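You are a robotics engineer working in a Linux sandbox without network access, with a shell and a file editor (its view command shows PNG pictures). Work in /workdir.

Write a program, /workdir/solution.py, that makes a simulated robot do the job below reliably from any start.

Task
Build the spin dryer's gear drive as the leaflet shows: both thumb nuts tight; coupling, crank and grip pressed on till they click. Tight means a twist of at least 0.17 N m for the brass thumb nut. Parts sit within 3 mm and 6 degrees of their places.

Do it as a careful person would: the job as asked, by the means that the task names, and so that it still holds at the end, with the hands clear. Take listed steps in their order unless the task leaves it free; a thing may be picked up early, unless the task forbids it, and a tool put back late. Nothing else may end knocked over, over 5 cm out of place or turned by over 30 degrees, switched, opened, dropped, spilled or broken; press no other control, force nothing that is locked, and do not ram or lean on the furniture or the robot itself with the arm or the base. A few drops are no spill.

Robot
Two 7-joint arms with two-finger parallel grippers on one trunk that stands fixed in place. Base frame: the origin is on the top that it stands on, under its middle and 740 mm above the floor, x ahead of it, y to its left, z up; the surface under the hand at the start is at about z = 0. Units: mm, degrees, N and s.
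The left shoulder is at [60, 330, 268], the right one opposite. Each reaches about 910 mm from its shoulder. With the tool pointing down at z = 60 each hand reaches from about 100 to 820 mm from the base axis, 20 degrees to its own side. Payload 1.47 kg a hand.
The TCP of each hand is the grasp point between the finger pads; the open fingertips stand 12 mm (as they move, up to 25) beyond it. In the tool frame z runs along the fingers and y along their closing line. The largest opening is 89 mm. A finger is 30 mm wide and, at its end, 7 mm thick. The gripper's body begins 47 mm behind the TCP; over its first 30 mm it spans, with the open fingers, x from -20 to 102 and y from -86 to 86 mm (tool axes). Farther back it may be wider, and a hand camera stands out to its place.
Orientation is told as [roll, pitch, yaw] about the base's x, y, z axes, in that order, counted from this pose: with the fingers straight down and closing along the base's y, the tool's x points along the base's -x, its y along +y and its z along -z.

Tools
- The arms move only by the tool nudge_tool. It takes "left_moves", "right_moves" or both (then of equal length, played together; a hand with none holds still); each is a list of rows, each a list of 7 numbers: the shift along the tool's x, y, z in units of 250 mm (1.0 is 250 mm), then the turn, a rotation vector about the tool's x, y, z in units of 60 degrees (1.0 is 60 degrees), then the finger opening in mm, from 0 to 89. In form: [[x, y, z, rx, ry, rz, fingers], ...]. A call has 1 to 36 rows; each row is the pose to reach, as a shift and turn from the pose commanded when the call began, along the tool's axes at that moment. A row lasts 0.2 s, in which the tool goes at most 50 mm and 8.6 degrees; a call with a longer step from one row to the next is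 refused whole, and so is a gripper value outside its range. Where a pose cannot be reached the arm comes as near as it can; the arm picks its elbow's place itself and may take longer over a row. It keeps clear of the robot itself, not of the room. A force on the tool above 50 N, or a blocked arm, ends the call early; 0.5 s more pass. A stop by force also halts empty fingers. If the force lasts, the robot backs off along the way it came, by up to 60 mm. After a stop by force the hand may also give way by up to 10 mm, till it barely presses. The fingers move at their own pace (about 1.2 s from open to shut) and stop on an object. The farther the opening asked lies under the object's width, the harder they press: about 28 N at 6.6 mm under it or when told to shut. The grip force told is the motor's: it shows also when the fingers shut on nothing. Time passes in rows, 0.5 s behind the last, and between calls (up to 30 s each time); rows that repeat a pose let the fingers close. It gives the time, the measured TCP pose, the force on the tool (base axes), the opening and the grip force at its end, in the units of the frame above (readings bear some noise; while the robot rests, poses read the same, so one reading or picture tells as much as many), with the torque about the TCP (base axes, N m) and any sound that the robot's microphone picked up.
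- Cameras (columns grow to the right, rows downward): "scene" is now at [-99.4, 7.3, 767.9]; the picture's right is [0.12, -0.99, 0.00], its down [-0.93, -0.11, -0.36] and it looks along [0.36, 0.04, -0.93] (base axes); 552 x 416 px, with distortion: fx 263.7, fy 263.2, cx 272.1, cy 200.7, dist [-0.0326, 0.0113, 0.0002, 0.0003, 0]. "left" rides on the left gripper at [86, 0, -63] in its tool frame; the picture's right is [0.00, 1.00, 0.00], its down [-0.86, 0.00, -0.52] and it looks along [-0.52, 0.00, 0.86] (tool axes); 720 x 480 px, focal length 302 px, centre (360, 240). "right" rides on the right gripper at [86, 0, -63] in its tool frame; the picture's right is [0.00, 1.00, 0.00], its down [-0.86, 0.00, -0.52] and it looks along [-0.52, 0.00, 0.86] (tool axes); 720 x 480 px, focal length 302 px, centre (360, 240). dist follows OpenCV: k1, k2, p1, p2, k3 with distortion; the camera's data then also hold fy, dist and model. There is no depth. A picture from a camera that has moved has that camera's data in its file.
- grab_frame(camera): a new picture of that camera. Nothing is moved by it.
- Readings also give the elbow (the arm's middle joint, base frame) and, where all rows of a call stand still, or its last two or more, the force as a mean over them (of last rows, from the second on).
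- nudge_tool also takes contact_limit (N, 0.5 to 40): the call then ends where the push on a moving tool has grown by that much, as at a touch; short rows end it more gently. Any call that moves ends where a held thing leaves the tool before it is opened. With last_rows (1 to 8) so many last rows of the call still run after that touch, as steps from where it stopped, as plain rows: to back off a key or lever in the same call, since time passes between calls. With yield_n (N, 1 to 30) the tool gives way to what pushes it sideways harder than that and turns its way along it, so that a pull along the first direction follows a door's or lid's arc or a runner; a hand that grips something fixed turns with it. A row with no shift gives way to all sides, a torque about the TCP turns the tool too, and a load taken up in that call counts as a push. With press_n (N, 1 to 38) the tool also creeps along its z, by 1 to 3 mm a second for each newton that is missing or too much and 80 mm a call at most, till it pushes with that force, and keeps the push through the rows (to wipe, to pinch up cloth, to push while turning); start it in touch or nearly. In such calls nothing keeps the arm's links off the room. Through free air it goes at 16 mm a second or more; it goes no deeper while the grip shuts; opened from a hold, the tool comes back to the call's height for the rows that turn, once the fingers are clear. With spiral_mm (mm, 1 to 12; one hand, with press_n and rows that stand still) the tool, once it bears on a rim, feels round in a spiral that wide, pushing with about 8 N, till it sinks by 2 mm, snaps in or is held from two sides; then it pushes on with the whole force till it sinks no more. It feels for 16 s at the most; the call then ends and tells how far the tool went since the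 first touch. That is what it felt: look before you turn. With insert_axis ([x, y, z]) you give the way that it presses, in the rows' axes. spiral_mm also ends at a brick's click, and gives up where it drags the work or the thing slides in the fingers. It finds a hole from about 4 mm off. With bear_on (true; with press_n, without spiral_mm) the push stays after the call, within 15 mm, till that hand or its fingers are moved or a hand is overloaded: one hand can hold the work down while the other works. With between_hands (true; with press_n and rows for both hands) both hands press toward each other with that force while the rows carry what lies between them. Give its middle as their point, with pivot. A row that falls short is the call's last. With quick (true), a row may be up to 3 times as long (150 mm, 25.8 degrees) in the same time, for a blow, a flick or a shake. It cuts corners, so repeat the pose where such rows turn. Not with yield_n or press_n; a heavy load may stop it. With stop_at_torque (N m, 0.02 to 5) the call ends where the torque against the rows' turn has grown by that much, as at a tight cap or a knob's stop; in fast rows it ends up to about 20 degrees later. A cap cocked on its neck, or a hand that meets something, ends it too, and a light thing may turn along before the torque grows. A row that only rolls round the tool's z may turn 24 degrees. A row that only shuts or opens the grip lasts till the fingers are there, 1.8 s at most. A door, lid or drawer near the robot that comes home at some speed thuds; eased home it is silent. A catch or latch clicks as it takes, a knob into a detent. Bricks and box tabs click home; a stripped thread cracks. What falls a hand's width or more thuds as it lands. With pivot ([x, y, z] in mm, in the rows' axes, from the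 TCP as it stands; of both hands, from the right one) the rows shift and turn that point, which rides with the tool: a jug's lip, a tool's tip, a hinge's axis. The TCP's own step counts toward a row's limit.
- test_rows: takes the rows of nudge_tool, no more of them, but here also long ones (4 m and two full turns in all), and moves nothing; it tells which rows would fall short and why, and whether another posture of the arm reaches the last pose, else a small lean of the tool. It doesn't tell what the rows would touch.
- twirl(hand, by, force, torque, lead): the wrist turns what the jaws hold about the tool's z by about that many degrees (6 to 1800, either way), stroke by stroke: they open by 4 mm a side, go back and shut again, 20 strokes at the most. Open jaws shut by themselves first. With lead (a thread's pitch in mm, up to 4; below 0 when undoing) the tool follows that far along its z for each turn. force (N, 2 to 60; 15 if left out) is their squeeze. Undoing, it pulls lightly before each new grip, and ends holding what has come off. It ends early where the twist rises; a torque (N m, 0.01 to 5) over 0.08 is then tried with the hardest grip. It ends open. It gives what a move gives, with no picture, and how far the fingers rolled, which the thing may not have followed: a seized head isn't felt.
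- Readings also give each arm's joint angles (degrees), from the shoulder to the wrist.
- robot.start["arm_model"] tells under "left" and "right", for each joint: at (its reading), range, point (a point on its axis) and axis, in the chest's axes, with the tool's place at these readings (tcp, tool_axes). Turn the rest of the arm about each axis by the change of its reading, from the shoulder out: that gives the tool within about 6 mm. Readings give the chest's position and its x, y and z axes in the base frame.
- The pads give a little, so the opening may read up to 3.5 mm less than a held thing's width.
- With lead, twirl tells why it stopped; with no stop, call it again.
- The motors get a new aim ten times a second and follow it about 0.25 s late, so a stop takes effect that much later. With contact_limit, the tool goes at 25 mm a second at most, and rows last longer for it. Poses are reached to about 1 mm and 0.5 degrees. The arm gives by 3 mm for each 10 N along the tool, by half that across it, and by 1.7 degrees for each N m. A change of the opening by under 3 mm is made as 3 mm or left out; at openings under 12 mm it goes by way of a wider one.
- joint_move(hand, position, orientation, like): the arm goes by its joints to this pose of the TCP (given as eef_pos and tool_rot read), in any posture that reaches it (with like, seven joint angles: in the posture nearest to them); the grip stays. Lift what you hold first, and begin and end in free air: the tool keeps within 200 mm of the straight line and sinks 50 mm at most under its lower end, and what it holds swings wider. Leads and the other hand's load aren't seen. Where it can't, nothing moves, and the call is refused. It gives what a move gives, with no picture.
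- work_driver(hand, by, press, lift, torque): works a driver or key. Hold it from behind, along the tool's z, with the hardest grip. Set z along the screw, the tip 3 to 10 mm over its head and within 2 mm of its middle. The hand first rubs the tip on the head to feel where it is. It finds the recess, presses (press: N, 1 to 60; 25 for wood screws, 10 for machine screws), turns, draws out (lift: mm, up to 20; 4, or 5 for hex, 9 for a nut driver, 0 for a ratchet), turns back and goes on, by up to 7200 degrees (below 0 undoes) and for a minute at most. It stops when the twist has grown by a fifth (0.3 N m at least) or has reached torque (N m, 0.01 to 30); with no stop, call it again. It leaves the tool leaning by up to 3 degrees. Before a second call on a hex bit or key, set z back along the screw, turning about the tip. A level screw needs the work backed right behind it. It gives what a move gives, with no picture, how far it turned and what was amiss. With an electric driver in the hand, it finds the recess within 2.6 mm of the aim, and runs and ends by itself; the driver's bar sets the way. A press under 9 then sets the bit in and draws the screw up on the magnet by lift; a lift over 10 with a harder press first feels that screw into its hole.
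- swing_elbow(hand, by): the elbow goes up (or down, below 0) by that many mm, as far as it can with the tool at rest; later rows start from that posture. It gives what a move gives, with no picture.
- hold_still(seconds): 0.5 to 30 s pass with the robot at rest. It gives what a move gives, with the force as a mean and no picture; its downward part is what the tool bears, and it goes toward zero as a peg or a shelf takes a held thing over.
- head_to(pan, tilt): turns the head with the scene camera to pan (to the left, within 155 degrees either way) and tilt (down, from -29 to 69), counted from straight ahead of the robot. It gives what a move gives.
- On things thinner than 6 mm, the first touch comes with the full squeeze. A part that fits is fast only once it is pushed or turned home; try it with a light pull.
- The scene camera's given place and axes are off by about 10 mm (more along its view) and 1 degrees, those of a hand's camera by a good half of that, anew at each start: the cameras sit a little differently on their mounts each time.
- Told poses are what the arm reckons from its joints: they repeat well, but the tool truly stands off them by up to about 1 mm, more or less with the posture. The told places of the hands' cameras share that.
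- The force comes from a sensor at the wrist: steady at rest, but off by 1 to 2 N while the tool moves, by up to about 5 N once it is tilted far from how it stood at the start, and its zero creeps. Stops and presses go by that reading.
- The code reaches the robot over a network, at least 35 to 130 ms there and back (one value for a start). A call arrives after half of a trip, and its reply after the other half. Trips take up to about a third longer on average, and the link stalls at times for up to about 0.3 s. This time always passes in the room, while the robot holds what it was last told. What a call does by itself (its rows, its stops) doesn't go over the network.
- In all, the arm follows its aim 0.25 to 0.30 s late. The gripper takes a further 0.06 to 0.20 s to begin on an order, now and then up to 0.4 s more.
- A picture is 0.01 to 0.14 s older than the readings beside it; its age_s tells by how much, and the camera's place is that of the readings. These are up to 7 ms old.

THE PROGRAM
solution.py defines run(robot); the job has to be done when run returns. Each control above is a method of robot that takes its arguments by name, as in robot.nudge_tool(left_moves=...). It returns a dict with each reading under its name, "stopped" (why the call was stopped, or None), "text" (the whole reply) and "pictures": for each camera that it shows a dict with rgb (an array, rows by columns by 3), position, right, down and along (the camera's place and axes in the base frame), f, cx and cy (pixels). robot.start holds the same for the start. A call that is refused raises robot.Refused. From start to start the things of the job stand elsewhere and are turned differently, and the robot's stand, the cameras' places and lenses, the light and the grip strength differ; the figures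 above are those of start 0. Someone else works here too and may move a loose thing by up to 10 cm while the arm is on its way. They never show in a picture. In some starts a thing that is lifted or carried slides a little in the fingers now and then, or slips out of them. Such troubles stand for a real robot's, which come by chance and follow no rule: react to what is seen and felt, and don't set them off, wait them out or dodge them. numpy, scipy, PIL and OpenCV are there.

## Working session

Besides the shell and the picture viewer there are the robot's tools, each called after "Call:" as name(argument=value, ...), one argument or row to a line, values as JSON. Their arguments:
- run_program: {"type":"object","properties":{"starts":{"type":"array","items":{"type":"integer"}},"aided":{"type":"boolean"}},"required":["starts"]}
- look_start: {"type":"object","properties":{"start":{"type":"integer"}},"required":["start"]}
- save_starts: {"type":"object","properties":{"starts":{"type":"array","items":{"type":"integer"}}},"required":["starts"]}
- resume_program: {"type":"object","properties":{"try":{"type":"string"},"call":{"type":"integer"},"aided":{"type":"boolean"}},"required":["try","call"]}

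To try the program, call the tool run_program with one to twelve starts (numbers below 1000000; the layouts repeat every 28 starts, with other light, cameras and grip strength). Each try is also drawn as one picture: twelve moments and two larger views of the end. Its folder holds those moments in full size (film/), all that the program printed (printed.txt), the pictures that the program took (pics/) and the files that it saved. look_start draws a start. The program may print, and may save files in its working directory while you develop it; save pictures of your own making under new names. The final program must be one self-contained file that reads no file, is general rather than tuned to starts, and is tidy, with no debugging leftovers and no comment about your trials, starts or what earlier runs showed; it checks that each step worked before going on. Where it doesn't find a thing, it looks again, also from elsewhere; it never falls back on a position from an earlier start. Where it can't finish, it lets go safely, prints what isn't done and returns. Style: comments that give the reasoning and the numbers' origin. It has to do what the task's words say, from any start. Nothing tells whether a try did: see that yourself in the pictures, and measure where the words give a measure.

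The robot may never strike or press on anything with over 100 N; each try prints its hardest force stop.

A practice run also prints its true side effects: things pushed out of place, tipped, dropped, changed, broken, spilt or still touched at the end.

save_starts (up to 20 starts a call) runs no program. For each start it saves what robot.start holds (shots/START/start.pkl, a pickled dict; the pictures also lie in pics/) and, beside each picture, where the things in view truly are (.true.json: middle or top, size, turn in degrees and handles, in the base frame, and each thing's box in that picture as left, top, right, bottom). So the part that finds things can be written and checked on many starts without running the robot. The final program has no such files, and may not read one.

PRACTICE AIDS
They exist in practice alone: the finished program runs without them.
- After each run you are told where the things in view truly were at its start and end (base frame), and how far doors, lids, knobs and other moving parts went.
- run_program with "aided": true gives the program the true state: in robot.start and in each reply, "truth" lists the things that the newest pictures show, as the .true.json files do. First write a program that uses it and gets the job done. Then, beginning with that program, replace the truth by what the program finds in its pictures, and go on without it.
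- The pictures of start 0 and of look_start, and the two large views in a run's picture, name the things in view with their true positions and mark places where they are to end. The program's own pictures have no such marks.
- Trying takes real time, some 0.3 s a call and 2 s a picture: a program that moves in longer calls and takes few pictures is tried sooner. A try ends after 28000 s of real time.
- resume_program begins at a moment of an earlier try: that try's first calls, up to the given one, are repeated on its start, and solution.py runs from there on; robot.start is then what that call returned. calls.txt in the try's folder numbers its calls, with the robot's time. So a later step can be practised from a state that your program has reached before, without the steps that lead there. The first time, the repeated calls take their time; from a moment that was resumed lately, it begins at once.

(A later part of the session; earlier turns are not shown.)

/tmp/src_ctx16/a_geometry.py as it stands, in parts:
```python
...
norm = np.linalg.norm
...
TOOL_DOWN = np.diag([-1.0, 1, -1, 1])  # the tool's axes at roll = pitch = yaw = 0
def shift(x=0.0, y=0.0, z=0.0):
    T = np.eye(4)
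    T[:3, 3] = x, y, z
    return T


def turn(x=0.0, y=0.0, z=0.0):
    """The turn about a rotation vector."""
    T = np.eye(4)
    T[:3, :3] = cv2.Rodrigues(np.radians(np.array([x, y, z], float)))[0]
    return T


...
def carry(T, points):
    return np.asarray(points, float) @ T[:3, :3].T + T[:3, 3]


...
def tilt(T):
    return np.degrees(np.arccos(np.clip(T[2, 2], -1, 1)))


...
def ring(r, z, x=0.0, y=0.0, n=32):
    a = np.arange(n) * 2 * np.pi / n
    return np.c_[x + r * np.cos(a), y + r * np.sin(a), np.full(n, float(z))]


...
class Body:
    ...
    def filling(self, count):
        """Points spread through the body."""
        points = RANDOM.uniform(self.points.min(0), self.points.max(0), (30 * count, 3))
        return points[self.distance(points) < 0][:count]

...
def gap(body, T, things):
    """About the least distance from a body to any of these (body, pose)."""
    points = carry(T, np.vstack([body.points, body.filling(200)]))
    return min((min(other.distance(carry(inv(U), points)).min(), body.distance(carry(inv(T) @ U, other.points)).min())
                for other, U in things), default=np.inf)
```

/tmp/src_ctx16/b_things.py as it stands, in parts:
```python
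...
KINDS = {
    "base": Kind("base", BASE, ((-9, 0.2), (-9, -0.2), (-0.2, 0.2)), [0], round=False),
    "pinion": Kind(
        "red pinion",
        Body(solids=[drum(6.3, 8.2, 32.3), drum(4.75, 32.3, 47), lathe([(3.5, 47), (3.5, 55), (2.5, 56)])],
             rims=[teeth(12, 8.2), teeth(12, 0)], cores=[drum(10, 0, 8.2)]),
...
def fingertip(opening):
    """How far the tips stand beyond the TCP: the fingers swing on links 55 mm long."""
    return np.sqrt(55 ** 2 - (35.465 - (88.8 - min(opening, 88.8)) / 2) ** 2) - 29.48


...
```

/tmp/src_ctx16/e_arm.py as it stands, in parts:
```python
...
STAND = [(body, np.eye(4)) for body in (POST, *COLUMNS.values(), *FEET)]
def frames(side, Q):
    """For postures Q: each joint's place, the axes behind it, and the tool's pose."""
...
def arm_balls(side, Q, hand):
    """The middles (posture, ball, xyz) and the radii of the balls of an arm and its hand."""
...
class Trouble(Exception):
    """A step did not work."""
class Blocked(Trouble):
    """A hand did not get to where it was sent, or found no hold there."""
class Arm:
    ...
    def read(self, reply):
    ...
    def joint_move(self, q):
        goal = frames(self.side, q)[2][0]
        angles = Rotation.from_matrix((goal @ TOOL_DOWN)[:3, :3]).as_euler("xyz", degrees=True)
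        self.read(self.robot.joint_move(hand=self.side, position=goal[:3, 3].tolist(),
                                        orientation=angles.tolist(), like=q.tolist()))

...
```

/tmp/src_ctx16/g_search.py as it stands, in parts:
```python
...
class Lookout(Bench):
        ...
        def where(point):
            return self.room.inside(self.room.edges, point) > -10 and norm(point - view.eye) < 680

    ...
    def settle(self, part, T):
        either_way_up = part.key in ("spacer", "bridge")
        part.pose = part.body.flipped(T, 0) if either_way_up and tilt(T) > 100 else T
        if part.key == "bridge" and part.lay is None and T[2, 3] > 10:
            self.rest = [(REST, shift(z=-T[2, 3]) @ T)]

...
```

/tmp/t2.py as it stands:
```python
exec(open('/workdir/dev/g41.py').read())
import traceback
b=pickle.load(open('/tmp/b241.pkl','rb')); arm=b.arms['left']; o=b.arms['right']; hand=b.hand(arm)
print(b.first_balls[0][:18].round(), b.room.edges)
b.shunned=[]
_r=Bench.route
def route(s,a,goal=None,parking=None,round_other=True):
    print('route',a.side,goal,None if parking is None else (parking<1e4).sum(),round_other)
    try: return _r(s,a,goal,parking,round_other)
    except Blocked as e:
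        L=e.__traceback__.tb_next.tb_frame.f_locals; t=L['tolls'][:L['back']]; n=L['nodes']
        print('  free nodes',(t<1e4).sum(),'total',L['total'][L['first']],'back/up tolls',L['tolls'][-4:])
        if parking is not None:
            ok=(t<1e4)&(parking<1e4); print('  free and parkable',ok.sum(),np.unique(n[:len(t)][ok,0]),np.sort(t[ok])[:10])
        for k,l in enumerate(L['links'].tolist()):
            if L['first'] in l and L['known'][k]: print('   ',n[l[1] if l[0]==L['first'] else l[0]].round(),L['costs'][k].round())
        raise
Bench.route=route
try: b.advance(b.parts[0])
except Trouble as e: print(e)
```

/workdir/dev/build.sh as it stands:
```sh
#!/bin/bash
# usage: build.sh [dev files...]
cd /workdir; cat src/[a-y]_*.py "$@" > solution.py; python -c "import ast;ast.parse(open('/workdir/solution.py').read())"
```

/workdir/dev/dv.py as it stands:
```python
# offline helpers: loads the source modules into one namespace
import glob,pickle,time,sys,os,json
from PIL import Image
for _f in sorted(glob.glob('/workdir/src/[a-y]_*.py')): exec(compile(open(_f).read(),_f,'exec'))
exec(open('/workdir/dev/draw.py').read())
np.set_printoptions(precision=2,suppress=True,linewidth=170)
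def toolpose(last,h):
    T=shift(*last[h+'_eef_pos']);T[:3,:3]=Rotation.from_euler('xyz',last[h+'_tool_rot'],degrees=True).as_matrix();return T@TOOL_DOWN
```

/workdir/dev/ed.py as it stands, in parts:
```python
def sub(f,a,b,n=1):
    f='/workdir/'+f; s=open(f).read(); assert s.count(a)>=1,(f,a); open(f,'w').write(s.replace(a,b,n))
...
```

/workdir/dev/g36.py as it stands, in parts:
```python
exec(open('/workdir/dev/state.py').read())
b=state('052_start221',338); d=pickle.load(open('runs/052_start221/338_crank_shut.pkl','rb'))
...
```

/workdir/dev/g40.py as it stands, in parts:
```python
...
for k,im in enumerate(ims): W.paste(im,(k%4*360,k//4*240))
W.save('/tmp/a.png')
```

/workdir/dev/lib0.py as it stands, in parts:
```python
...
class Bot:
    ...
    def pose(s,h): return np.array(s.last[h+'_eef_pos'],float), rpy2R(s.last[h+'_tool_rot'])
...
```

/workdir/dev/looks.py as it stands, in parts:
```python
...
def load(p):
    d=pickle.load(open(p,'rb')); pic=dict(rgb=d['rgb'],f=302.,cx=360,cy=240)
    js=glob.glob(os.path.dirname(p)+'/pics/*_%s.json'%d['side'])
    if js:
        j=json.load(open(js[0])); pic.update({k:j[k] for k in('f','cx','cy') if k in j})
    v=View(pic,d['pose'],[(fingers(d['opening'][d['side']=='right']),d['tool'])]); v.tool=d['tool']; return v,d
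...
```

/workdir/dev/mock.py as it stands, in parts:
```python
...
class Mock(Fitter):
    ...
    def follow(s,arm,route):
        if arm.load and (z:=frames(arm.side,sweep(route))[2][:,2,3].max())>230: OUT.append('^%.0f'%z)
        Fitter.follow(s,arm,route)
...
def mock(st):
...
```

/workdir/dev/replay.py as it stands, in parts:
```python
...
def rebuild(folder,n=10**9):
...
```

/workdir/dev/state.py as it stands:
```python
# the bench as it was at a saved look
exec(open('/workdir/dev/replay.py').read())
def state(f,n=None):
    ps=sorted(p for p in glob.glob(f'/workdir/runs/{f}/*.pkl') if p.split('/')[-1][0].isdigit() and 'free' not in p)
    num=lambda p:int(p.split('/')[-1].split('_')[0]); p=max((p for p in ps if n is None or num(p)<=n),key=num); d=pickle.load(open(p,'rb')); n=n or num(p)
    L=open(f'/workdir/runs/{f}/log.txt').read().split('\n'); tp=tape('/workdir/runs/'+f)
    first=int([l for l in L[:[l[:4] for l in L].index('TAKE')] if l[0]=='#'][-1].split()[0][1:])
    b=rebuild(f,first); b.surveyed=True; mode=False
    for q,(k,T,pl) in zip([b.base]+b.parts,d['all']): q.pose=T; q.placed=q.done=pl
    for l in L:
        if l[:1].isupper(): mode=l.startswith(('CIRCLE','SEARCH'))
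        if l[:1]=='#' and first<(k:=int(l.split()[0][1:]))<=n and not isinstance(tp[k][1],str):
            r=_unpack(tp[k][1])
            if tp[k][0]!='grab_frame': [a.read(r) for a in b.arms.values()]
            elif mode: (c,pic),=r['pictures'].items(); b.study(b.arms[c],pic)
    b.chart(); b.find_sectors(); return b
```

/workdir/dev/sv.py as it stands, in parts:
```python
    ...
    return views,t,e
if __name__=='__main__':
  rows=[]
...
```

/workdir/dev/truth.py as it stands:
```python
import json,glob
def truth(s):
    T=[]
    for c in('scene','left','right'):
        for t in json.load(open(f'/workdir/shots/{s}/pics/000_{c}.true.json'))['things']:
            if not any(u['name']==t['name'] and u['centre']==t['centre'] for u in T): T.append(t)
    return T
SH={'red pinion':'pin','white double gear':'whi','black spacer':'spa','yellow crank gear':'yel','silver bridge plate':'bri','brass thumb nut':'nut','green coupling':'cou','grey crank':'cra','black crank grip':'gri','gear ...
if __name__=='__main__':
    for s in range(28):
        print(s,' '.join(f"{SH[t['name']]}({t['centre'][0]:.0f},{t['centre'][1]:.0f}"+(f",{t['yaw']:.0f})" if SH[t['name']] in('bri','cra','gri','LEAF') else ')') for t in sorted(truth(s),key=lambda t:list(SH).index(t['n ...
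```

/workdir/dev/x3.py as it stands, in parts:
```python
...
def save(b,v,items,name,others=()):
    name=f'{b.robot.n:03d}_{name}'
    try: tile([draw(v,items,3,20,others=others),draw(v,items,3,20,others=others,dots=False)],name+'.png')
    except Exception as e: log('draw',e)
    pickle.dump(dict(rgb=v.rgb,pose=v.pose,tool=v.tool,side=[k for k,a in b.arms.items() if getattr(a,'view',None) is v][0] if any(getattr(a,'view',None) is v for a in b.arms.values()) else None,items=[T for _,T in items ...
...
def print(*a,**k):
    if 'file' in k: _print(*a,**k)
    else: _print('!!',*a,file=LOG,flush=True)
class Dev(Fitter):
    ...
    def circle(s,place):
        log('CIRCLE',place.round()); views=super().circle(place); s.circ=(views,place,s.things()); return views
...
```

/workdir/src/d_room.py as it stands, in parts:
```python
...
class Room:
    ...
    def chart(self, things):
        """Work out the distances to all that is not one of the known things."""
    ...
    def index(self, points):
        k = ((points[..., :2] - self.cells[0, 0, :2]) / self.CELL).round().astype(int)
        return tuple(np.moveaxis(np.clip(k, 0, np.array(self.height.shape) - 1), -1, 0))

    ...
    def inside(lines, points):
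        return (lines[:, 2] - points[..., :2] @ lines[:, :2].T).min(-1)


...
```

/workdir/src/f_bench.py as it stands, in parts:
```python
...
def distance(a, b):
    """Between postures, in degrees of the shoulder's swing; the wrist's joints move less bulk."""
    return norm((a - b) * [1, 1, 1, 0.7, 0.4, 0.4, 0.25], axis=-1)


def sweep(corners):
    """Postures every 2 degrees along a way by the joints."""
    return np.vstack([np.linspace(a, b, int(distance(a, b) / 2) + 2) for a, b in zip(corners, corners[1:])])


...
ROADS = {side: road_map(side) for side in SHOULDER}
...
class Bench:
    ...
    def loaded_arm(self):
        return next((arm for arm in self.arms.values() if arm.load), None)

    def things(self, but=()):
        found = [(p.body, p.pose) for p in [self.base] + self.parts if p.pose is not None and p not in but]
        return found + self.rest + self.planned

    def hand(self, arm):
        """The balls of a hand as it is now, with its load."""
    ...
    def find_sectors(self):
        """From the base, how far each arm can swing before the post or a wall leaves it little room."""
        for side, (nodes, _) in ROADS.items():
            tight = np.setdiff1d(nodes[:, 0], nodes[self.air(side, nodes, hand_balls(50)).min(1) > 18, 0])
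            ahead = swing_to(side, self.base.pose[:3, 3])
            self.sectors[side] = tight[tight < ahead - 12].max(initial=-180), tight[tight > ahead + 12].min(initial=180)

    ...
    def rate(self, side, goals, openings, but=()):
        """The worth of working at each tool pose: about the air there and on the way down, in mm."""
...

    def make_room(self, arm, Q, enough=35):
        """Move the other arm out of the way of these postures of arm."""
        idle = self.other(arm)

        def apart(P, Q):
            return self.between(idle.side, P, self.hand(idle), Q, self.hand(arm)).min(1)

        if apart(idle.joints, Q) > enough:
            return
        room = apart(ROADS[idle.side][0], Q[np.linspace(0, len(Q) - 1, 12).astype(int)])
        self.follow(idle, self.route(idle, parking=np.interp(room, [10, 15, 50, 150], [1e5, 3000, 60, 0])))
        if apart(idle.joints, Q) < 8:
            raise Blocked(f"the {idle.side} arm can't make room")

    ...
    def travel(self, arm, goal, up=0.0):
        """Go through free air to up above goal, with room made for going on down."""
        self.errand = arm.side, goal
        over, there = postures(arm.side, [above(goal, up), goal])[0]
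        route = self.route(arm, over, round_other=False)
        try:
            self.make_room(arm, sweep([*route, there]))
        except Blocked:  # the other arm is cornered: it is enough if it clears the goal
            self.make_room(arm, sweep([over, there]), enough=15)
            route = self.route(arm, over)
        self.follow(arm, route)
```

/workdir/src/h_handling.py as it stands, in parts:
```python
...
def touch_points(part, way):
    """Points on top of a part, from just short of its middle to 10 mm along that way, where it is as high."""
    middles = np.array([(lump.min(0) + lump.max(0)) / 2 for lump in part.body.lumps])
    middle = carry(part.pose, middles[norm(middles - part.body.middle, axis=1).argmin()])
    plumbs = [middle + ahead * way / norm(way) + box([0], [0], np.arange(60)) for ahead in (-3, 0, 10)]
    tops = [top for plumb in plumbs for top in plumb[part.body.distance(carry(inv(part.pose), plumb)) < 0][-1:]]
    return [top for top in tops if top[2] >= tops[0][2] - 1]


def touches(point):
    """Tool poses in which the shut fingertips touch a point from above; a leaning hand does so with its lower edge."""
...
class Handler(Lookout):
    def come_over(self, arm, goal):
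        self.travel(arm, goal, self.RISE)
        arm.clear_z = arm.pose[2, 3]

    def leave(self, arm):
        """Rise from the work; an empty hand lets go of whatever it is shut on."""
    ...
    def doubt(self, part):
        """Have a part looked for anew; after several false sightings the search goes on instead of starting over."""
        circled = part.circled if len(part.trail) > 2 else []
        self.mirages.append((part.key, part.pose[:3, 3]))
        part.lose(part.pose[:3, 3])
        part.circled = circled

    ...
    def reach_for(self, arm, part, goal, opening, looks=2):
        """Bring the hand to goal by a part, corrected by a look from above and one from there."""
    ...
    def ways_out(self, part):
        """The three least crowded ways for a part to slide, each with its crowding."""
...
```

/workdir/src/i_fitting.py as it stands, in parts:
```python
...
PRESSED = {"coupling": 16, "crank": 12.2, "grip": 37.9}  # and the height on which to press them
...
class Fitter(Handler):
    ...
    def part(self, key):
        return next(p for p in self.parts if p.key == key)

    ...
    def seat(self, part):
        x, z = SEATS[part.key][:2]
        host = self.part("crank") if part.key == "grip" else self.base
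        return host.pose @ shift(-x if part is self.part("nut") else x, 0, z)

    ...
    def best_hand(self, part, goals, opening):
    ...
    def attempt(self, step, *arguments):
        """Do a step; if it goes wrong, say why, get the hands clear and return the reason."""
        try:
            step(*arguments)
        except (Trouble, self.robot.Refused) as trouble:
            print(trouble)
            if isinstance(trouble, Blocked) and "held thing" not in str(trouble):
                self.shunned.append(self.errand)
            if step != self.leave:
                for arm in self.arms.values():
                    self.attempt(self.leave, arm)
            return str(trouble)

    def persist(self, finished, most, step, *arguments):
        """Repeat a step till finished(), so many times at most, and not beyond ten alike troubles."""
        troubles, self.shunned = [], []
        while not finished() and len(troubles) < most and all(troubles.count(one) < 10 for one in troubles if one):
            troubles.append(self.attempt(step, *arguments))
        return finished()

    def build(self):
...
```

```bash
cd /workdir && cat >> /tmp/t2.py <<'EOF'
try: _r(b,arm,None,np.where(ROADS['left'][0][:,0]<40,0,1e5))
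except Blocked as e:
    L=e.__traceback__.tb_next.tb_frame.f_locals; n=ROADS['left'][0]; t=L['tolls'][:len(n)]
    air,m=L['air_round'](n); due=np.min([th-2+.1*norm(m-at,axis=2) for th,at in L['ends']],axis=0); lack=np.minimum(due,25)-air
    for a in range(12,109,12):
        k=(n[:,0]==a); print(a,(t[k]<1e4).sum()); k&=n[:,6]==90
        print('   ',' '.join('%d/%d'%(l.max(),l.argmax()) for l in lack[k]))
    print(frames('left',n[k])[2][:,:3,3].round()[::4])
    print(o.joints,arm_balls('right',o.joints,b.hand(o))[0][0,[6,10,15,17,20]].round())
EOF
python /tmp/t2.py | cut -c1-260 | tail -32
```

```text
the left arm finds no free way
12 0
    109/7 109/7 108/7 106/7 103/7 98/7 101/7 101/7 100/7 97/7 85/7 88/7 90/7 90/7 88/7 71/7 74/7 76/7 76/7 75/7 93/48 60/7 62/7 61/7 58/7 93/48 78/41 49/30 52/7 55/7
24 13
    153/7 154/7 152/7 147/7 139/7 126/7 133/7 134/7 131/7 124/7 93/7 102/7 107/7 106/7 101/7 59/7 67/7 72/7 72/7 68/7 70/47 48/47 35/7 34/7 26/7 36/47 36/47 9/0 11/7 18/7
36 59
    191/7 193/7 189/7 181/7 169/7 149/7 159/7 161/7 156/7 146/7 98/7 112/7 119/7 117/7 109/7 44/7 57/7 65/7 66/7 58/7 7/0 7/0 8/7 7/0 7/0 7/0 7/0 7/0 7/0 7/0
48 0
    221/7 224/7 219/7 208/7 193/7 166/7 179/7 182/7 175/7 162/7 99/7 117/7 126/7 125/7 114/7 29/7 46/7 56/7 57/7 47/7 18/16 37/16 35/16 37/49 58/43 63/16 63/16 88/16 85/49 71/43
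60 18
    242/7 245/7 240/7 227/7 208/7 176/7 192/7 195/7 188/7 171/7 96/7 118/7 129/7 127/7 114/7 19/4 33/7 45/7 46/7 34/7 2/0 2/0 2/0 34/16 62/16 34/14 37/14 57/14 61/16 79/16
72 36
    252/7 257/7 250/7 236/7 215/7 180/7 197/7 201/7 192/7 174/7 90/7 115/7 126/7 124/7 110/7 19/4 30/4 36/4 37/4 31/4 0/0 0/0 0/0 29/16 47/16 0/0 0/0 0/0 59/16 64/16
84 3
    253/7 257/7 251/7 236/7 213/7 175/7 194/7 198/7 189/7 170/7 80/7 106/7 119/7 117/7 102/7 19/4 31/4 38/4 38/4 32/4 28/48 16/48 13/48 18/16 31/16 65/48 60/48 69/16 55/16 42/16
96 0
    248/6 253/6 246/6 230/6 208/6 169/6 189/6 192/6 183/6 163/6 73/5 99/6 112/6 110/6 94/6 20/4 31/4 38/4 38/4 32/4 73/16 73/43 70/43 71/43 50/26 95/15 89/47 85/48 74/44 66/21
108 0
    241/6 246/6 239/6 224/6 202/6 165/6 184/6 187/6 178/6 159/6 74/48 97/6 109/6 107/6 92/6 73/15 62/15 49/15 48/3 42/3 45/11 38/11 31/1 31/1 31/1 57/10 54/10 49/10 38/47 31/1
[[   1.  149.  150.]
 [   1.  149.  420.]
 [ -17.   92.  350.]
 [ -42.   16.  280.]
 [ -73.  -79.  210.]
 [-107. -184.  150.]
 [-107. -184.  420.]
 [-125. -241.  350.]]
[24.   -6.71  0.   92.63  0.   94.08 30.  ] [[  76. -323.  565.]
 [ 199. -268.  652.]
 [ 383. -186.  667.]
 [ 453. -155.  607.]
 [ 455. -173.  399.]]
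```

```bash
cd /workdir && python - <<'EOF'
exec(open('dev/ed.py').read())
sub('src/f_bench.py','''    def make_room(self, arm, Q, enough=35):
        """Move the other arm out of the way of these postures of arm."""''','''    def make_room(self, arm, Q, cornered=False):
        """Move the other arm out of the way of these postures of arm; if it is cornered, less air will do."""''')
sub('src/f_bench.py','''        if apart(idle.joints, Q) > enough:
''','''        if apart(idle.joints, Q) > (15 if cornered else 35):
''')
sub('src/f_bench.py','''        self.follow(idle, self.route(idle, parking=np.interp(room, [10, 15, 50, 150], [1e5, 3000, 60, 0])))
''','''        parking = np.interp(room, [10, 15, 50, 150], [1e5, 3000, 60, 0])
        try:
            route = self.route(idle, parking=parking)
        except Blocked:
            if not cornered:
                raise
            route = self.route(idle, parking=parking, round_other=False)
            self.make_room(idle, sweep(route))  # arm itself bars the way out, so it has to stand back first
        self.follow(idle, route)
''')
sub('src/f_bench.py','sweep([over, there]), enough=15)','sweep([over, there]), cornered=True)')
EOF
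cat > /tmp/t3.py <<'EOF'
exec(open('/workdir/dev/mock.py').read())
b=pickle.load(open('/tmp/b241.pkl','rb')); b.__class__=Mock
class R:
    class Refused(Exception): pass
b.robot=R
for p in b.parts:
    OUT.append('|'+p.key[:2]); print(p.key,b.persist(lambda:p.done,30,b.advance,p))
print(' '.join(OUT))
EOF
time python /tmp/t3.py; head -c 1500 dev/p10.py; echo; head -c 700 dev/p9.py
```

```text
pinion True
white True
spacer True
yellow True
bridge True
nut True
nut True
coupling True
the right arm finds no free way
crank True
grip True
|pi r15 M11 |wh r24/25 r16 M12 |sp l5 M6 |ye r17 M14 |br r14 M12 |nu r11 M10 s168 |nu r8 M8 s168 |co r16 M13 |cr r21/55 r14 M15 |gr r23/55 r15 M20
exec(open('/workdir/dev/p5.py').read().split("if __name__")[0])
b=mock(20); p=[p for p in b.parts if p.key=='nut' and p.pose[1,3]<-200][0]; top=p.pose[:3,3]+[0,0,13]
tips=box((-12, 12), (-3.5, 3.5), [fingertip(0) - 4])
for side in ('left','right'):
    res=[]
    for a, lean, roll in itertools.product(range(0, 360, 20), (0, 20, 35,50,60), (0, 90, 180, 270)):
        T = turn(z=a) @ turn(y=lean) @ turn(z=roll) @ TOOL_DOWN; corners = carry(T, tips)
        T=shift(*top + [0, 0, 8] - corners[corners[:, 2] < corners[:, 2].min() + 1].mean(0)) @ T
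        res.append((why(b,side,T,0,[p]),a,lean,roll))
    rr=[r for r in res if 'unreach' not in r[0]]; print(side,len(res),len(rr))
    sc=lambda r:-min([8]+[int(x) for x in re.findall(r'[a-z](-?\d+)',r[0])])
    for r in sorted(rr,key=sc)[:7]: print('   ',*r)

exec(open('/workdir/dev/mock.py').read())
def show(T): return f'{T[:3,3].round(0)} y{heading(T[:,0]):.0f} t{tilt(T):.0f}'
st=int(sys.argv[1]); b=mock(st); b.find_sectors(); rng=np.random.default_rng(st)
for p in b.parts[:4]: p.pose=b.seat(p)@turn(z=b.spins(p)[0]); p.placed=True
p=b.part('bridge'); p.pose=b.spots(p,['left','right'])[3]; p.fallen=True
print('base',show(b.base.pose),b.fit_arm(p))
for k in range(6):
    if p.pose is not None:
        print(show(p.pose)); 
        for side in b.arms:
            w,H,D=all_grasps(p,False)[0]
            print(side,[(round(180-tilt(G)),G[:3,3].round(0).tolist()) for G in H][::4],b.rate(side,p.pose@H,w+16,[p]).round(0),b.rate_mounting(side,p,H,w,6).
real	0m36.883s
user	0m55.364s
sys	0m0.815s
```

```bash
cd /workdir && nproc && mkdir -p /tmp/benches && cat > dev/g42.py <<'EOF'
# cache the bench of a taped try as it was at its first grasp
exec(open('/workdir/dev/state.py').read())
for f in sys.argv[1:]:
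    try:
        ps=sorted(p for p in glob.glob(f'/workdir/runs/{f}/*.pkl') if p.split('/')[-1][0].isdigit() and 'free' not in p); d=pickle.load(open(ps[0],'rb'))
        L=open(f'/workdir/runs/{f}/log.txt').read().split('\n')
        first=int([l for l in L[:[l[:4] for l in L].index('TAKE')] if l[0]=='#'][-1].split()[0][1:])
        b=rebuild(f,first+1)
        for q,(k,T,pl) in zip([b.base]+b.parts,d['all']):
            if T is not None: b.settle(q,T)
        b.chart(); b.surveyed=True; b.find_sectors(); b.robot=None
        for a in b.arms.values(): a.robot=None
        pickle.dump(b,open(f'/tmp/benches/{f}.pkl','wb')); print(f,int(f.split('start')[1])%28,sum(p.pose is None for p in b.parts),end=' | ',flush=True)
    except Exception as e: print(f,'ERR',repr(e)[:40],end=' | ')
EOF
export OMP_NUM_THREADS=1 OPENBLAS_NUM_THREADS=1; time (ls -d runs/04[2-8]_*/tape.pkl runs/05[23]_*/tape.pkl | cut -d/ -f2 | xargs -P2 -n8 python dev/g42.py); du -sh /tmp/benches
```

```text
2
043_start177 9 0 | 042_start1 ERR ValueError("'TAKE' is not in list") | 042_start27 ERR ValueError("'TAKE' is not in list") | 043_start171 3 0 | 043_start178 10 0 | 043_start172 4 0 | 043_start179 11 0 | 043_start173 5 0 | 043_start180 12 0 | 043_start174 6 0 | 043_start181 13 0 | 043_start175 7 0 | 043_start182 14 0 | 043_start176 8 0 | 044_start183 15 0 | 044_start185 17 0 | 044_start184 16 0 | 044_start193 25 0 | 044_start194 26 0 | 044_start186 18 0 | 045_start138 26 0 | 044_start187 19 0 | 045_start139 27 0 | 045_start140 0 0 | 044_start188 20 0 | 045_start141 1 0 | 044_start189 21 0 | 045_start183 15 0 | 044_start190 22 0 | 045_start189 21 0 | 044_start191 23 0 | 044_start192 24 0 | 045_start190 22 0 | 045_start195 27 0 | 047_start143 3 0 | 047_start144 4 0 | 045_start196 0 0 | 047_start145 5 0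 | 045_start197 1 0 | 047_start146 6 0 | 045_start198 2 0 | 047_start147 7 0 | 045_start199 3 0 | 047_start148 8 0 | 047_start149 9 0 | 046_start135 ERR KeyError('left') | 047_start142 2 0 | 047_start150 10 0 | 047_start151 11 0 | 047_start152 12 0 | 048_start47 19 0 | 047_start153 13 0 | 048_start48 20 0 | 048_start42 14 0 | 048_start49 21 0 | 048_start43 15 0 | 048_start50 22 0 | 048_start44 16 0 | 048_start51 23 0 | 048_start45 17 0 | 048_start52 24 0 | 048_start46 18 0 | 048_start53 25 0 | 052_start221 25 0 | 052_start223 27 0 | 052_start215 19 1 | 053_start215 19 0 | 053_start32 4 0 | 053_start33 5 0 | 053_start221 25 0 | 053_start34 6 0 | 053_start28 0 0 | 053_start35 7 0 | 053_start29 1 0 | 053_start36 8 0 | 053_start30 2 0 | 053_start37 9 0 | 053_start31 3 0 | 774M	/tmp/benches
real	4m15.539s
user	8m13.626s
sys	0m8.717s
```

```bash
cd /workdir && cat > dev/p11.py <<'EOF'
# planner stress: learnt rooms, random moves and drops
exec(open('/workdir/dev/mock.py').read())
import traceback
_print=print
def print(e):
    m="[%s]"%str(e).replace('the ','')[:34]
    if OUT[-1:]!=[m]: OUT.append(m)
class R:
    class Refused(Exception): pass
class Stress(Mock):
    def free(s,p,T):
        P=carry(T,p.body.filling(60))
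        return gap(p.body,T,s.things([p])+STAND)>2 and s.room.distance(P).min()>0 and s.room.inside(s.room.edges,P).min()>10
    def take(s,arm,part,G,w,o):
        if part is s.victim:
            s.victim=None; s.come_over(arm,part.pose@G)
            for _ in range(50):
                T=shift(*ring(s.rng.uniform(40,100),0,n=36)[s.rng.integers(36)])@part.pose
                if s.free(part,T) and gap(part.body,T,s.things([part])+STAND)>15:
                    s.hidden=T; s.doubt(part); raise Trouble('MOVED')
        super().take(arm,part,G,w,o); s.slip=s.rng.random()<s.slippery
    def follow(s,arm,route):
        if arm.load and s.slip:
            s.slip=False; Q=sweep(route); k=s.rng.integers(len(Q)); arm.came_from=route[0]; arm.joint_move(Q[k]); p=arm.load[0]
            rests=[T for T in p.kind.rests if p.key!='bridge' or T[2,3]<5 or tilt(T)>5]
            for n in range(400):
                T=turn(z=s.rng.uniform(0,360))@rests[s.rng.integers(len(rests))]
                T=shift(*arm.pose[:2,3]+s.rng.normal(0,(35 if s.rng.random()<.8 else 90)+n/4,2)-carry(T,p.body.middle)[:2])@T
                if s.free(p,T): break
            s.hidden=T; arm.opening=0; OUT.append('DROP%s t%.0f'%(T[:2,3].round(),tilt(T))); raise Blocked('held thing')
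        Fitter.follow(s,arm,route)
    def study(s,arm,p=None):
        class V: blind=np.zeros((1,1),bool); size=(1,1); at_height=staticmethod(lambda a,b:np.zeros((1,1,3)))
        return V
    def regard_rest(s,v): pass
    def look_for(s,p):
        if p.fallen:
            try: s.circle(p.last_place)
            except Trouble: OUT.append('nocircle')
        s.settle(p,s.hidden)
    def mount(s,arm,spin):
        p=arm.load[0]; p.attempts+=1; super().mount(arm,spin)
        if p.key=='crank': p.pose=s.seat(p)@turn(z=180)
        p.done=p.key not in PRESSED
    def press(s,part):
        goals=[part.pose@turn(z=a)@shift(z=PRESSED[part.key]+4+fingertip(0))@TOOL_DOWN for a in range(30,360,60)]
        arm,goal=s.best_hand(part,goals,0); s.reach_for(arm,part,goal,0,looks=1); s.leave(arm); part.done=True
    def regard_base(s,*a): pass
    def regard_crank(s,*a): pass
    def mark_spin(s,key): return s.marks[key]
    def persist(s,fin,most,step,*a):
        OUT.append(('|' if most>12 else '<')+a[0].key[:2]); return super().persist(fin,min(most,50),step,*a)
def load(f):
    b=pickle.load(open(f,'rb')); b.__class__=Stress; b.robot=R; return b
def begin(f,seed):
    b=load(f'/tmp/benches/{f}.pkl'); b.rng=np.random.default_rng([seed,int(re.sub(r'\D','',f))]); OUT.clear()
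    b.victim=b.parts[b.rng.integers(10)]; b.slippery=.2; b.slip=False; b.marks={k:b.rng.uniform(-.5,.5)*KINDS[k].mark[1] for k in('pinion','white','yellow')}
    return b
if __name__=='__main__':
    seed=int(sys.argv[1])
    for f in sys.argv[2:]:
        b=begin(f,seed); t0=time.time()
        if any(p.pose is None for p in b.parts): continue
        try: b.build()
        except Exception: OUT.append('CRASH '+traceback.format_exc()[-600:])
        if not b.aimed: b.robot=None; b.__class__=Fitter; pickle.dump(b,open(f'/tmp/fail_{f}_{seed}.pkl','wb'))
        _print('ok' if b.aimed else 'FAIL',f,seed,'%.0fs'%(time.time()-t0),' '.join(OUT),flush=True)
EOF
export OMP_NUM_THREADS=1 OPENBLAS_NUM_THREADS=1; time (echo 044_start185 053_start32 | xargs -P2 -n1 python dev/p11.py 0)
```

```text
FAIL 044_start185 0 0s CRASH ng.py", line 417, in build
    if all(self.attempt(self.survey) for _ in range(2)):
       ~~~^^^^^^^^^^^^^^^^^^^^^^^^^^^^^^^^^^^^^^^^^^^^^
  File "/workdir/src/i_fitting.py", line 417, in <genexpr>
    if all(self.attempt(self.survey) for _ in range(2)):
           ~~~~~~~~~~~~^^^^^^^^^^^^^
  File "/workdir/src/i_fitting.py", line 399, in attempt
    step(*arguments)
    ~~~~^^^^^^^^^^^^
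  File "/workdir/src/g_search.py", line 206, in survey
    self.scan_scene(self.robot.start["pictures"]["scene"])
                    ^^^^^^^^^^^^^^^^
AttributeError: type object 'R' has no attribute 'start'

FAIL 053_start32 0 0s CRASH ng.py", line 417, in build
    if all(self.attempt(self.survey) for _ in range(2)):
       ~~~^^^^^^^^^^^^^^^^^^^^^^^^^^^^^^^^^^^^^^^^^^^^^
  File "/workdir/src/i_fitting.py", line 417, in <genexpr>
    if all(self.attempt(self.survey) for _ in range(2)):
           ~~~~~~~~~~~~^^^^^^^^^^^^^
  File "/workdir/src/i_fitting.py", line 399, in attempt
    step(*arguments)
    ~~~~^^^^^^^^^^^^
  File "/workdir/src/g_search.py", line 206, in survey
    self.scan_scene(self.robot.start["pictures"]["scene"])
                    ^^^^^^^^^^^^^^^^
AttributeError: type object 'R' has no attribute 'start'

real	0m0.508s
user	0m0.841s
sys	0m0.155s
```

```bash
cd /workdir && rm /tmp/fail_*; sed -i 's/^    def regard_rest(s,v): pass/    def regard_rest(s,v): pass\n    def survey(s): pass/' dev/p11.py && export OMP_NUM_THREADS=1 OPENBLAS_NUM_THREADS=1; time (echo 044_start185 053_start32 | xargs -P2 -n1 python dev/p11.py 0)
```

```text
ok 053_start32 0 46s |pi l16 M16 DROP[411. 268.] t0 [held thing] [red pinion slipped out of fingers] l15 M16 |wh l18/25 l16 M17 |sp l12 M8 DROP[362. 388.] t0 [held thing] [black spacer slipped out of finger] l12 M8 |ye l18 M17 DROP[473. 378.] t0 [held thing] [yellow crank gear slipped out of f] l20 M17 |br [MOVED] l17 M17 |nu l11 M11 s168 |nu l16 M13 s168 |co l14 M19 |cr l24/55 l18 M18 |gr l26/97 l16/41 l17 M20
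ok 044_start185 0 104s <co l4/12 |pi r15 M11 |wh r25/25 DROP[ 209. -123.] t129 [held thing] [white double gear slipped out of f] r26/150 DROP[ 207. -167.] t129 [held thing] [white double gear slipped out of f] l19/150 r18/87 DROP[326.   9.] t0 [held thing] [white double gear slipped out of f] r19 M12 DROP[369.  11.] t129 [held thing] [white double gear slipped out of f] r24/87 DROP[349.  31.] t0 [held thing] [white double gear slipped out of f] r21 M12 |sp [MOVED] DRAGr[ 25. -25.] l14/45 l15 M15 DROP[ 371. -209.] t90 [held thing] [black spacer slipped out of finger] l10/69 l15 M15 |ye r17 M14 |br r14 M12 |nu r11 M10 s168 |nu r10 M8 DROP[ 298. -432.] t180 [held thing] [brass thumb nut slipped out of fin] DRAGr[-31.  -8.] r1/131 DROP[ 347. -403.] t0 [held thing] [brass thumb nut slipped out of fin] r9 M9 s168 |co r16 M13 |cr r21/55 [right arm finds no free way] DROP[ 137. -673.] t90 [held thing] [grey crank slipped out of fingers] r26/55 r18 M15 DROP[ 270. -566.] t90 [held thing] [grey crank slipped out of fingers] r26/90 r26/55 r18 M15 |gr r22/55 r15 M20
real	1m44.284s
user	2m26.525s
sys	0m2.726s
```

```bash
cd /workdir && export OMP_NUM_THREADS=1 OPENBLAS_NUM_THREADS=1; sed -i '2a cv2.setNumThreads(1)' dev/p11.py; (ls /tmp/benches | sed 's/.pkl//' | xargs -P2 -n1 timeout 900 python dev/p11.py 1 > /tmp/stress1.txt 2>&1; echo done); grep -c ^ok /tmp/stress1.txt
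```

```text
Still running in the background as job /tmp/bash_jobs.1000/9f0e8b7cac8d (pid 22176).
```

```bash
cd /workdir; grep -c ^ok /tmp/stress1.txt; grep -v ^ok /tmp/stress1.txt | sed 's/\[held thing\] \[[^]]*\]//g' | awk '{print $1,$2,$3,$4, substr($0,length($0)-420)}'
```

```text
31
FAIL 043_start173 1 74s FAIL 043_start173 1 74s |pi r16 M15 DROP[ 408. -324.] t0  r15 M15 |wh r16 M15 |sp [MOVED] [no hand can get at black spacer]
FAIL 044_start191 1 80s  [no hand can get at black spacer] nocircle [no hand can get at black spacer] nocircle [no hand can get at black spacer] nocircle [no hand can get at black spacer] nocircle [no hand can get at black spacer] nocircle [no hand can get at black spacer] nocircle [no hand can get at black spacer] nocircle [no hand can get at black spacer] nocircle [no hand can get at black spacer] nocircle [no hand can get at black spacer]
```

```bash
cd /workdir && cat > dev/p12.py <<'EOF'
# draw failed stress states
__name__='x'; exec(open('/workdir/dev/p11.py').read()); ims=[]
for f in sys.argv[1:]:
    b=load(f); p=next((p for p in b.parts if not p.done),b.parts[-1])
    if p.pose is None and not b.loaded_arm(): p.pose=b.hidden
    _print(f[10:],p.key,None if p.pose is None else (p.pose[:3,3].round(),round(tilt(p.pose))),b.sectors)
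    H=np.max([z*(plan<0) for z,plan in b.room.slabs],axis=0)
    im=cv2.applyColorMap(np.uint8(H*0.9),cv2.COLORMAP_JET)[...,::-1].copy(); im[b.room.inside(b.room.walls,b.room.cells)<0]//=2
    for body,T in b.things()+STAND:
        P=carry(T,body.filling(3000)); P=P[P[:,2]<330]; im[b.room.index(P)]=(255,0,255) if T is p.pose else 255
    ims.append(cv2.resize(im[90:300,30:450][::-1,::-1],None,fx=1.7,fy=1.7,interpolation=0))
ims+=[0*ims[0]]*(len(ims)%2); Image.fromarray(np.vstack([np.hstack(ims[k:k+2]) for k in range(0,len(ims),2)])).save('/tmp/a.png')
EOF
python dev/p12.py /tmp/fail_*
```

```text
043_start173_1.pkl spacer (array([ 151., -323.,   -0.]), 0) {'left': (np.float64(48.0), np.float64(84.0)), 'right': (np.float64(-180.0), np.float64(180.0))}
044_start191_1.pkl spacer (array([154., 310.,   0.]), 0) {'left': (np.float64(-180.0), np.float64(180.0)), 'right': (np.float64(-96.0), np.float64(180.0))}
```

View /tmp/a.png

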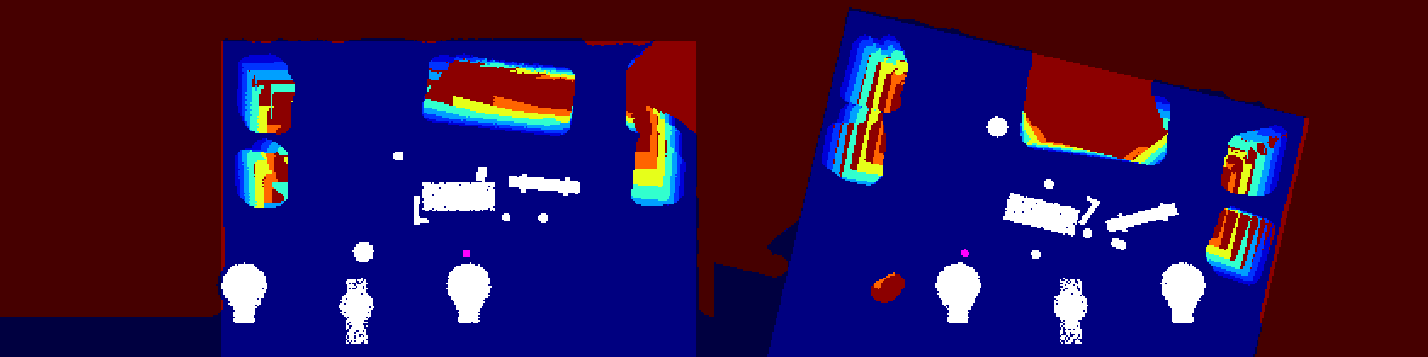

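```bash
cd /workdir && grep -n "spacer" src/b_things.py; cat > /tmp/t4.py <<'EOF'
__name__='x'; exec(open('/workdir/dev/p11.py').read())
for f in sys.argv[1:]:
    b=load(f); p=next(p for p in b.parts if not p.done); p.pose=b.hidden if p.pose is None else p.pose; b.shunned=[]
    ways=b.ways_out(p); w=ways[0][0]; top=touch_points(p,w)[1]; _print(f,w,touch_points(p,w))
    for ahead in (0,4,6,8):
        g=touches(top+ahead*w/norm(w)); _print(ahead,[(s,np.minimum(b.rate(s,g,0,[p]),b.rate(s,shift(*w)@g,0,[p])).max().round(1)) for s in b.arms])
EOF
python /tmp/t4.py /tmp/fail_043_start173_1.pkl /tmp/fail_044_start191_1.pkl
```

```text
85:    "spacer": Kind(
86:        "black spacer", Body(solids=[drum(9, 0, 12.8)], rims=[ring(9, 12.8), ring(3.8, 12.8), ring(3.8, 0)]),
120:ORDER = ("pinion", "white", "spacer", "yellow", "bridge", "nut", "nut", "coupling", "crank", "grip")  # the leaflet's
/tmp/fail_043_start173_1.pkl [33.81  9.06  0.  ] [array([ 148.58, -323.96,   12.4 ]), array([ 151.48, -323.19,   12.4 ])]
0 [('left', np.float64(-10.0)), ('right', np.float64(-7.9))]
4 [('left', np.float64(-2.0)), ('right', np.float64(-2.0))]
6 [('left', np.float64(2.4)), ('right', np.float64(2.3))]
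8 [('left', np.float64(5.1)), ('right', np.float64(6.2))]
/tmp/fail_044_start191_1.pkl [33.81 -9.06  0.  ] [array([150.69, 311.12,  12.4 ]), array([153.59, 310.34,  12.4 ])]
0 [('left', np.float64(-0.1)), ('right', np.float64(-0.1))]
4 [('left', np.float64(7.8)), ('right', np.float64(8.0))]
6 [('left', np.float64(11.6)), ('right', np.float64(11.8))]
8 [('left', np.float64(15.6)), ('right', np.float64(15.6))]
```

```bash
cd /workdir && sed -i 's/for ahead in (-3, 0, 10)\]/for ahead in (-3, 0, 6, 10)]/' src/h_handling.py && grep -n "for ahead in" src/h_handling.py; rm /tmp/fail_043_start173_1.pkl /tmp/fail_044_start191_1.pkl
```

```text
103:    plumbs = [middle + ahead * way / norm(way) + box([0], [0], np.arange(60)) for ahead in (-3, 0, 6, 10)]
```

```bash
cd /workdir && sleep 120; grep -c ^ok /tmp/stress1.txt; grep -v ^ok /tmp/stress1.txt | tail -n +3 | sed 's/\[held thing\] \[[^]]*\]//g' | awk '{print $1,$2,$3,$4, substr($0,length($0)-420)}'; grep -o "\[[a-z][^]]*\]" /tmp/stress1.txt | grep -v "slipped\|held thing" | sort | uniq -c | sort -rn; pgrep -f p11.py | wc -l
```

```text
72
     11 [no hand can get at black spacer]
      9 [right arm finds no free way]
      4 [left arm finds no free way]
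0
```

```bash
cd /workdir && export OMP_NUM_THREADS=1 OPENBLAS_NUM_THREADS=1; echo 043_start173 044_start191 | xargs -P2 -n1 python dev/p11.py 1 | cut -c1-260; dev/build.sh && cp solution.py /tmp/solution_056.py && diff /tmp/solution_054.py solution.py
```

```text
ok 043_start173 1 61s |pi r16 M15 DROP[ 408. -324.] t0 [held thing] [red pinion slipped out of fingers] r15 M15 |wh r16 M15 |sp [MOVED] DRAGl[40. 11.] r12/25 r15 M8 |ye r17 M17 |br r16 M16 |nu r12 M12 s168 |nu r17 M10 DROP[ 421. -223.] t0 [held thing] [brass t
ok 044_start191 1 78s <cr r6/90 |pi r23 M19 |wh l16 M18 |sp [MOVED] r26 M13 DROP[154. 290.] t90 [held thing] [black spacer slipped out of finger] r9/104 DROP[154. 310.] t0 [held thing] [black spacer slipped out of finger] nocircle DRAGr[ 40. -11.] r9 M13 |ye l
1193,1194c1193,1194
<     def make_room(self, arm, Q, enough=35):
<         """Move the other arm out of the way of these postures of arm."""
---
>     def make_room(self, arm, Q, cornered=False):
>         """Move the other arm out of the way of these postures of arm; if it is cornered, less air will do."""
1200c1200
<         if apart(idle.joints, Q) > enough:
---
>         if apart(idle.joints, Q) > (15 if cornered else 35):
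1203c1203,1211
<         self.follow(idle, self.route(idle, parking=np.interp(room, [10, 15, 50, 150], [1e5, 3000, 60, 0])))
---
>         parking = np.interp(room, [10, 15, 50, 150], [1e5, 3000, 60, 0])
>         try:
>             route = self.route(idle, parking=parking)
>         except Blocked:
>             if not cornered:
>                 raise
>             route = self.route(idle, parking=parking, round_other=False)
>             self.make_room(idle, sweep(route))  # arm itself bars the way out, so it has to stand back first
>         self.follow(idle, route)
1237c1245
<             self.make_room(arm, sweep([over, there]), enough=15)
---
>             self.make_room(arm, sweep([over, there]), cornered=True)
1588c1596
<     plumbs = [middle + ahead * way / norm(way) + box([0], [0], np.arange(60)) for ahead in (-3, 0, 10)]
---
>     plumbs = [middle + ahead * way / norm(way) + box([0], [0], np.arange(60)) for ahead in (-3, 0, 6, 10)]
```

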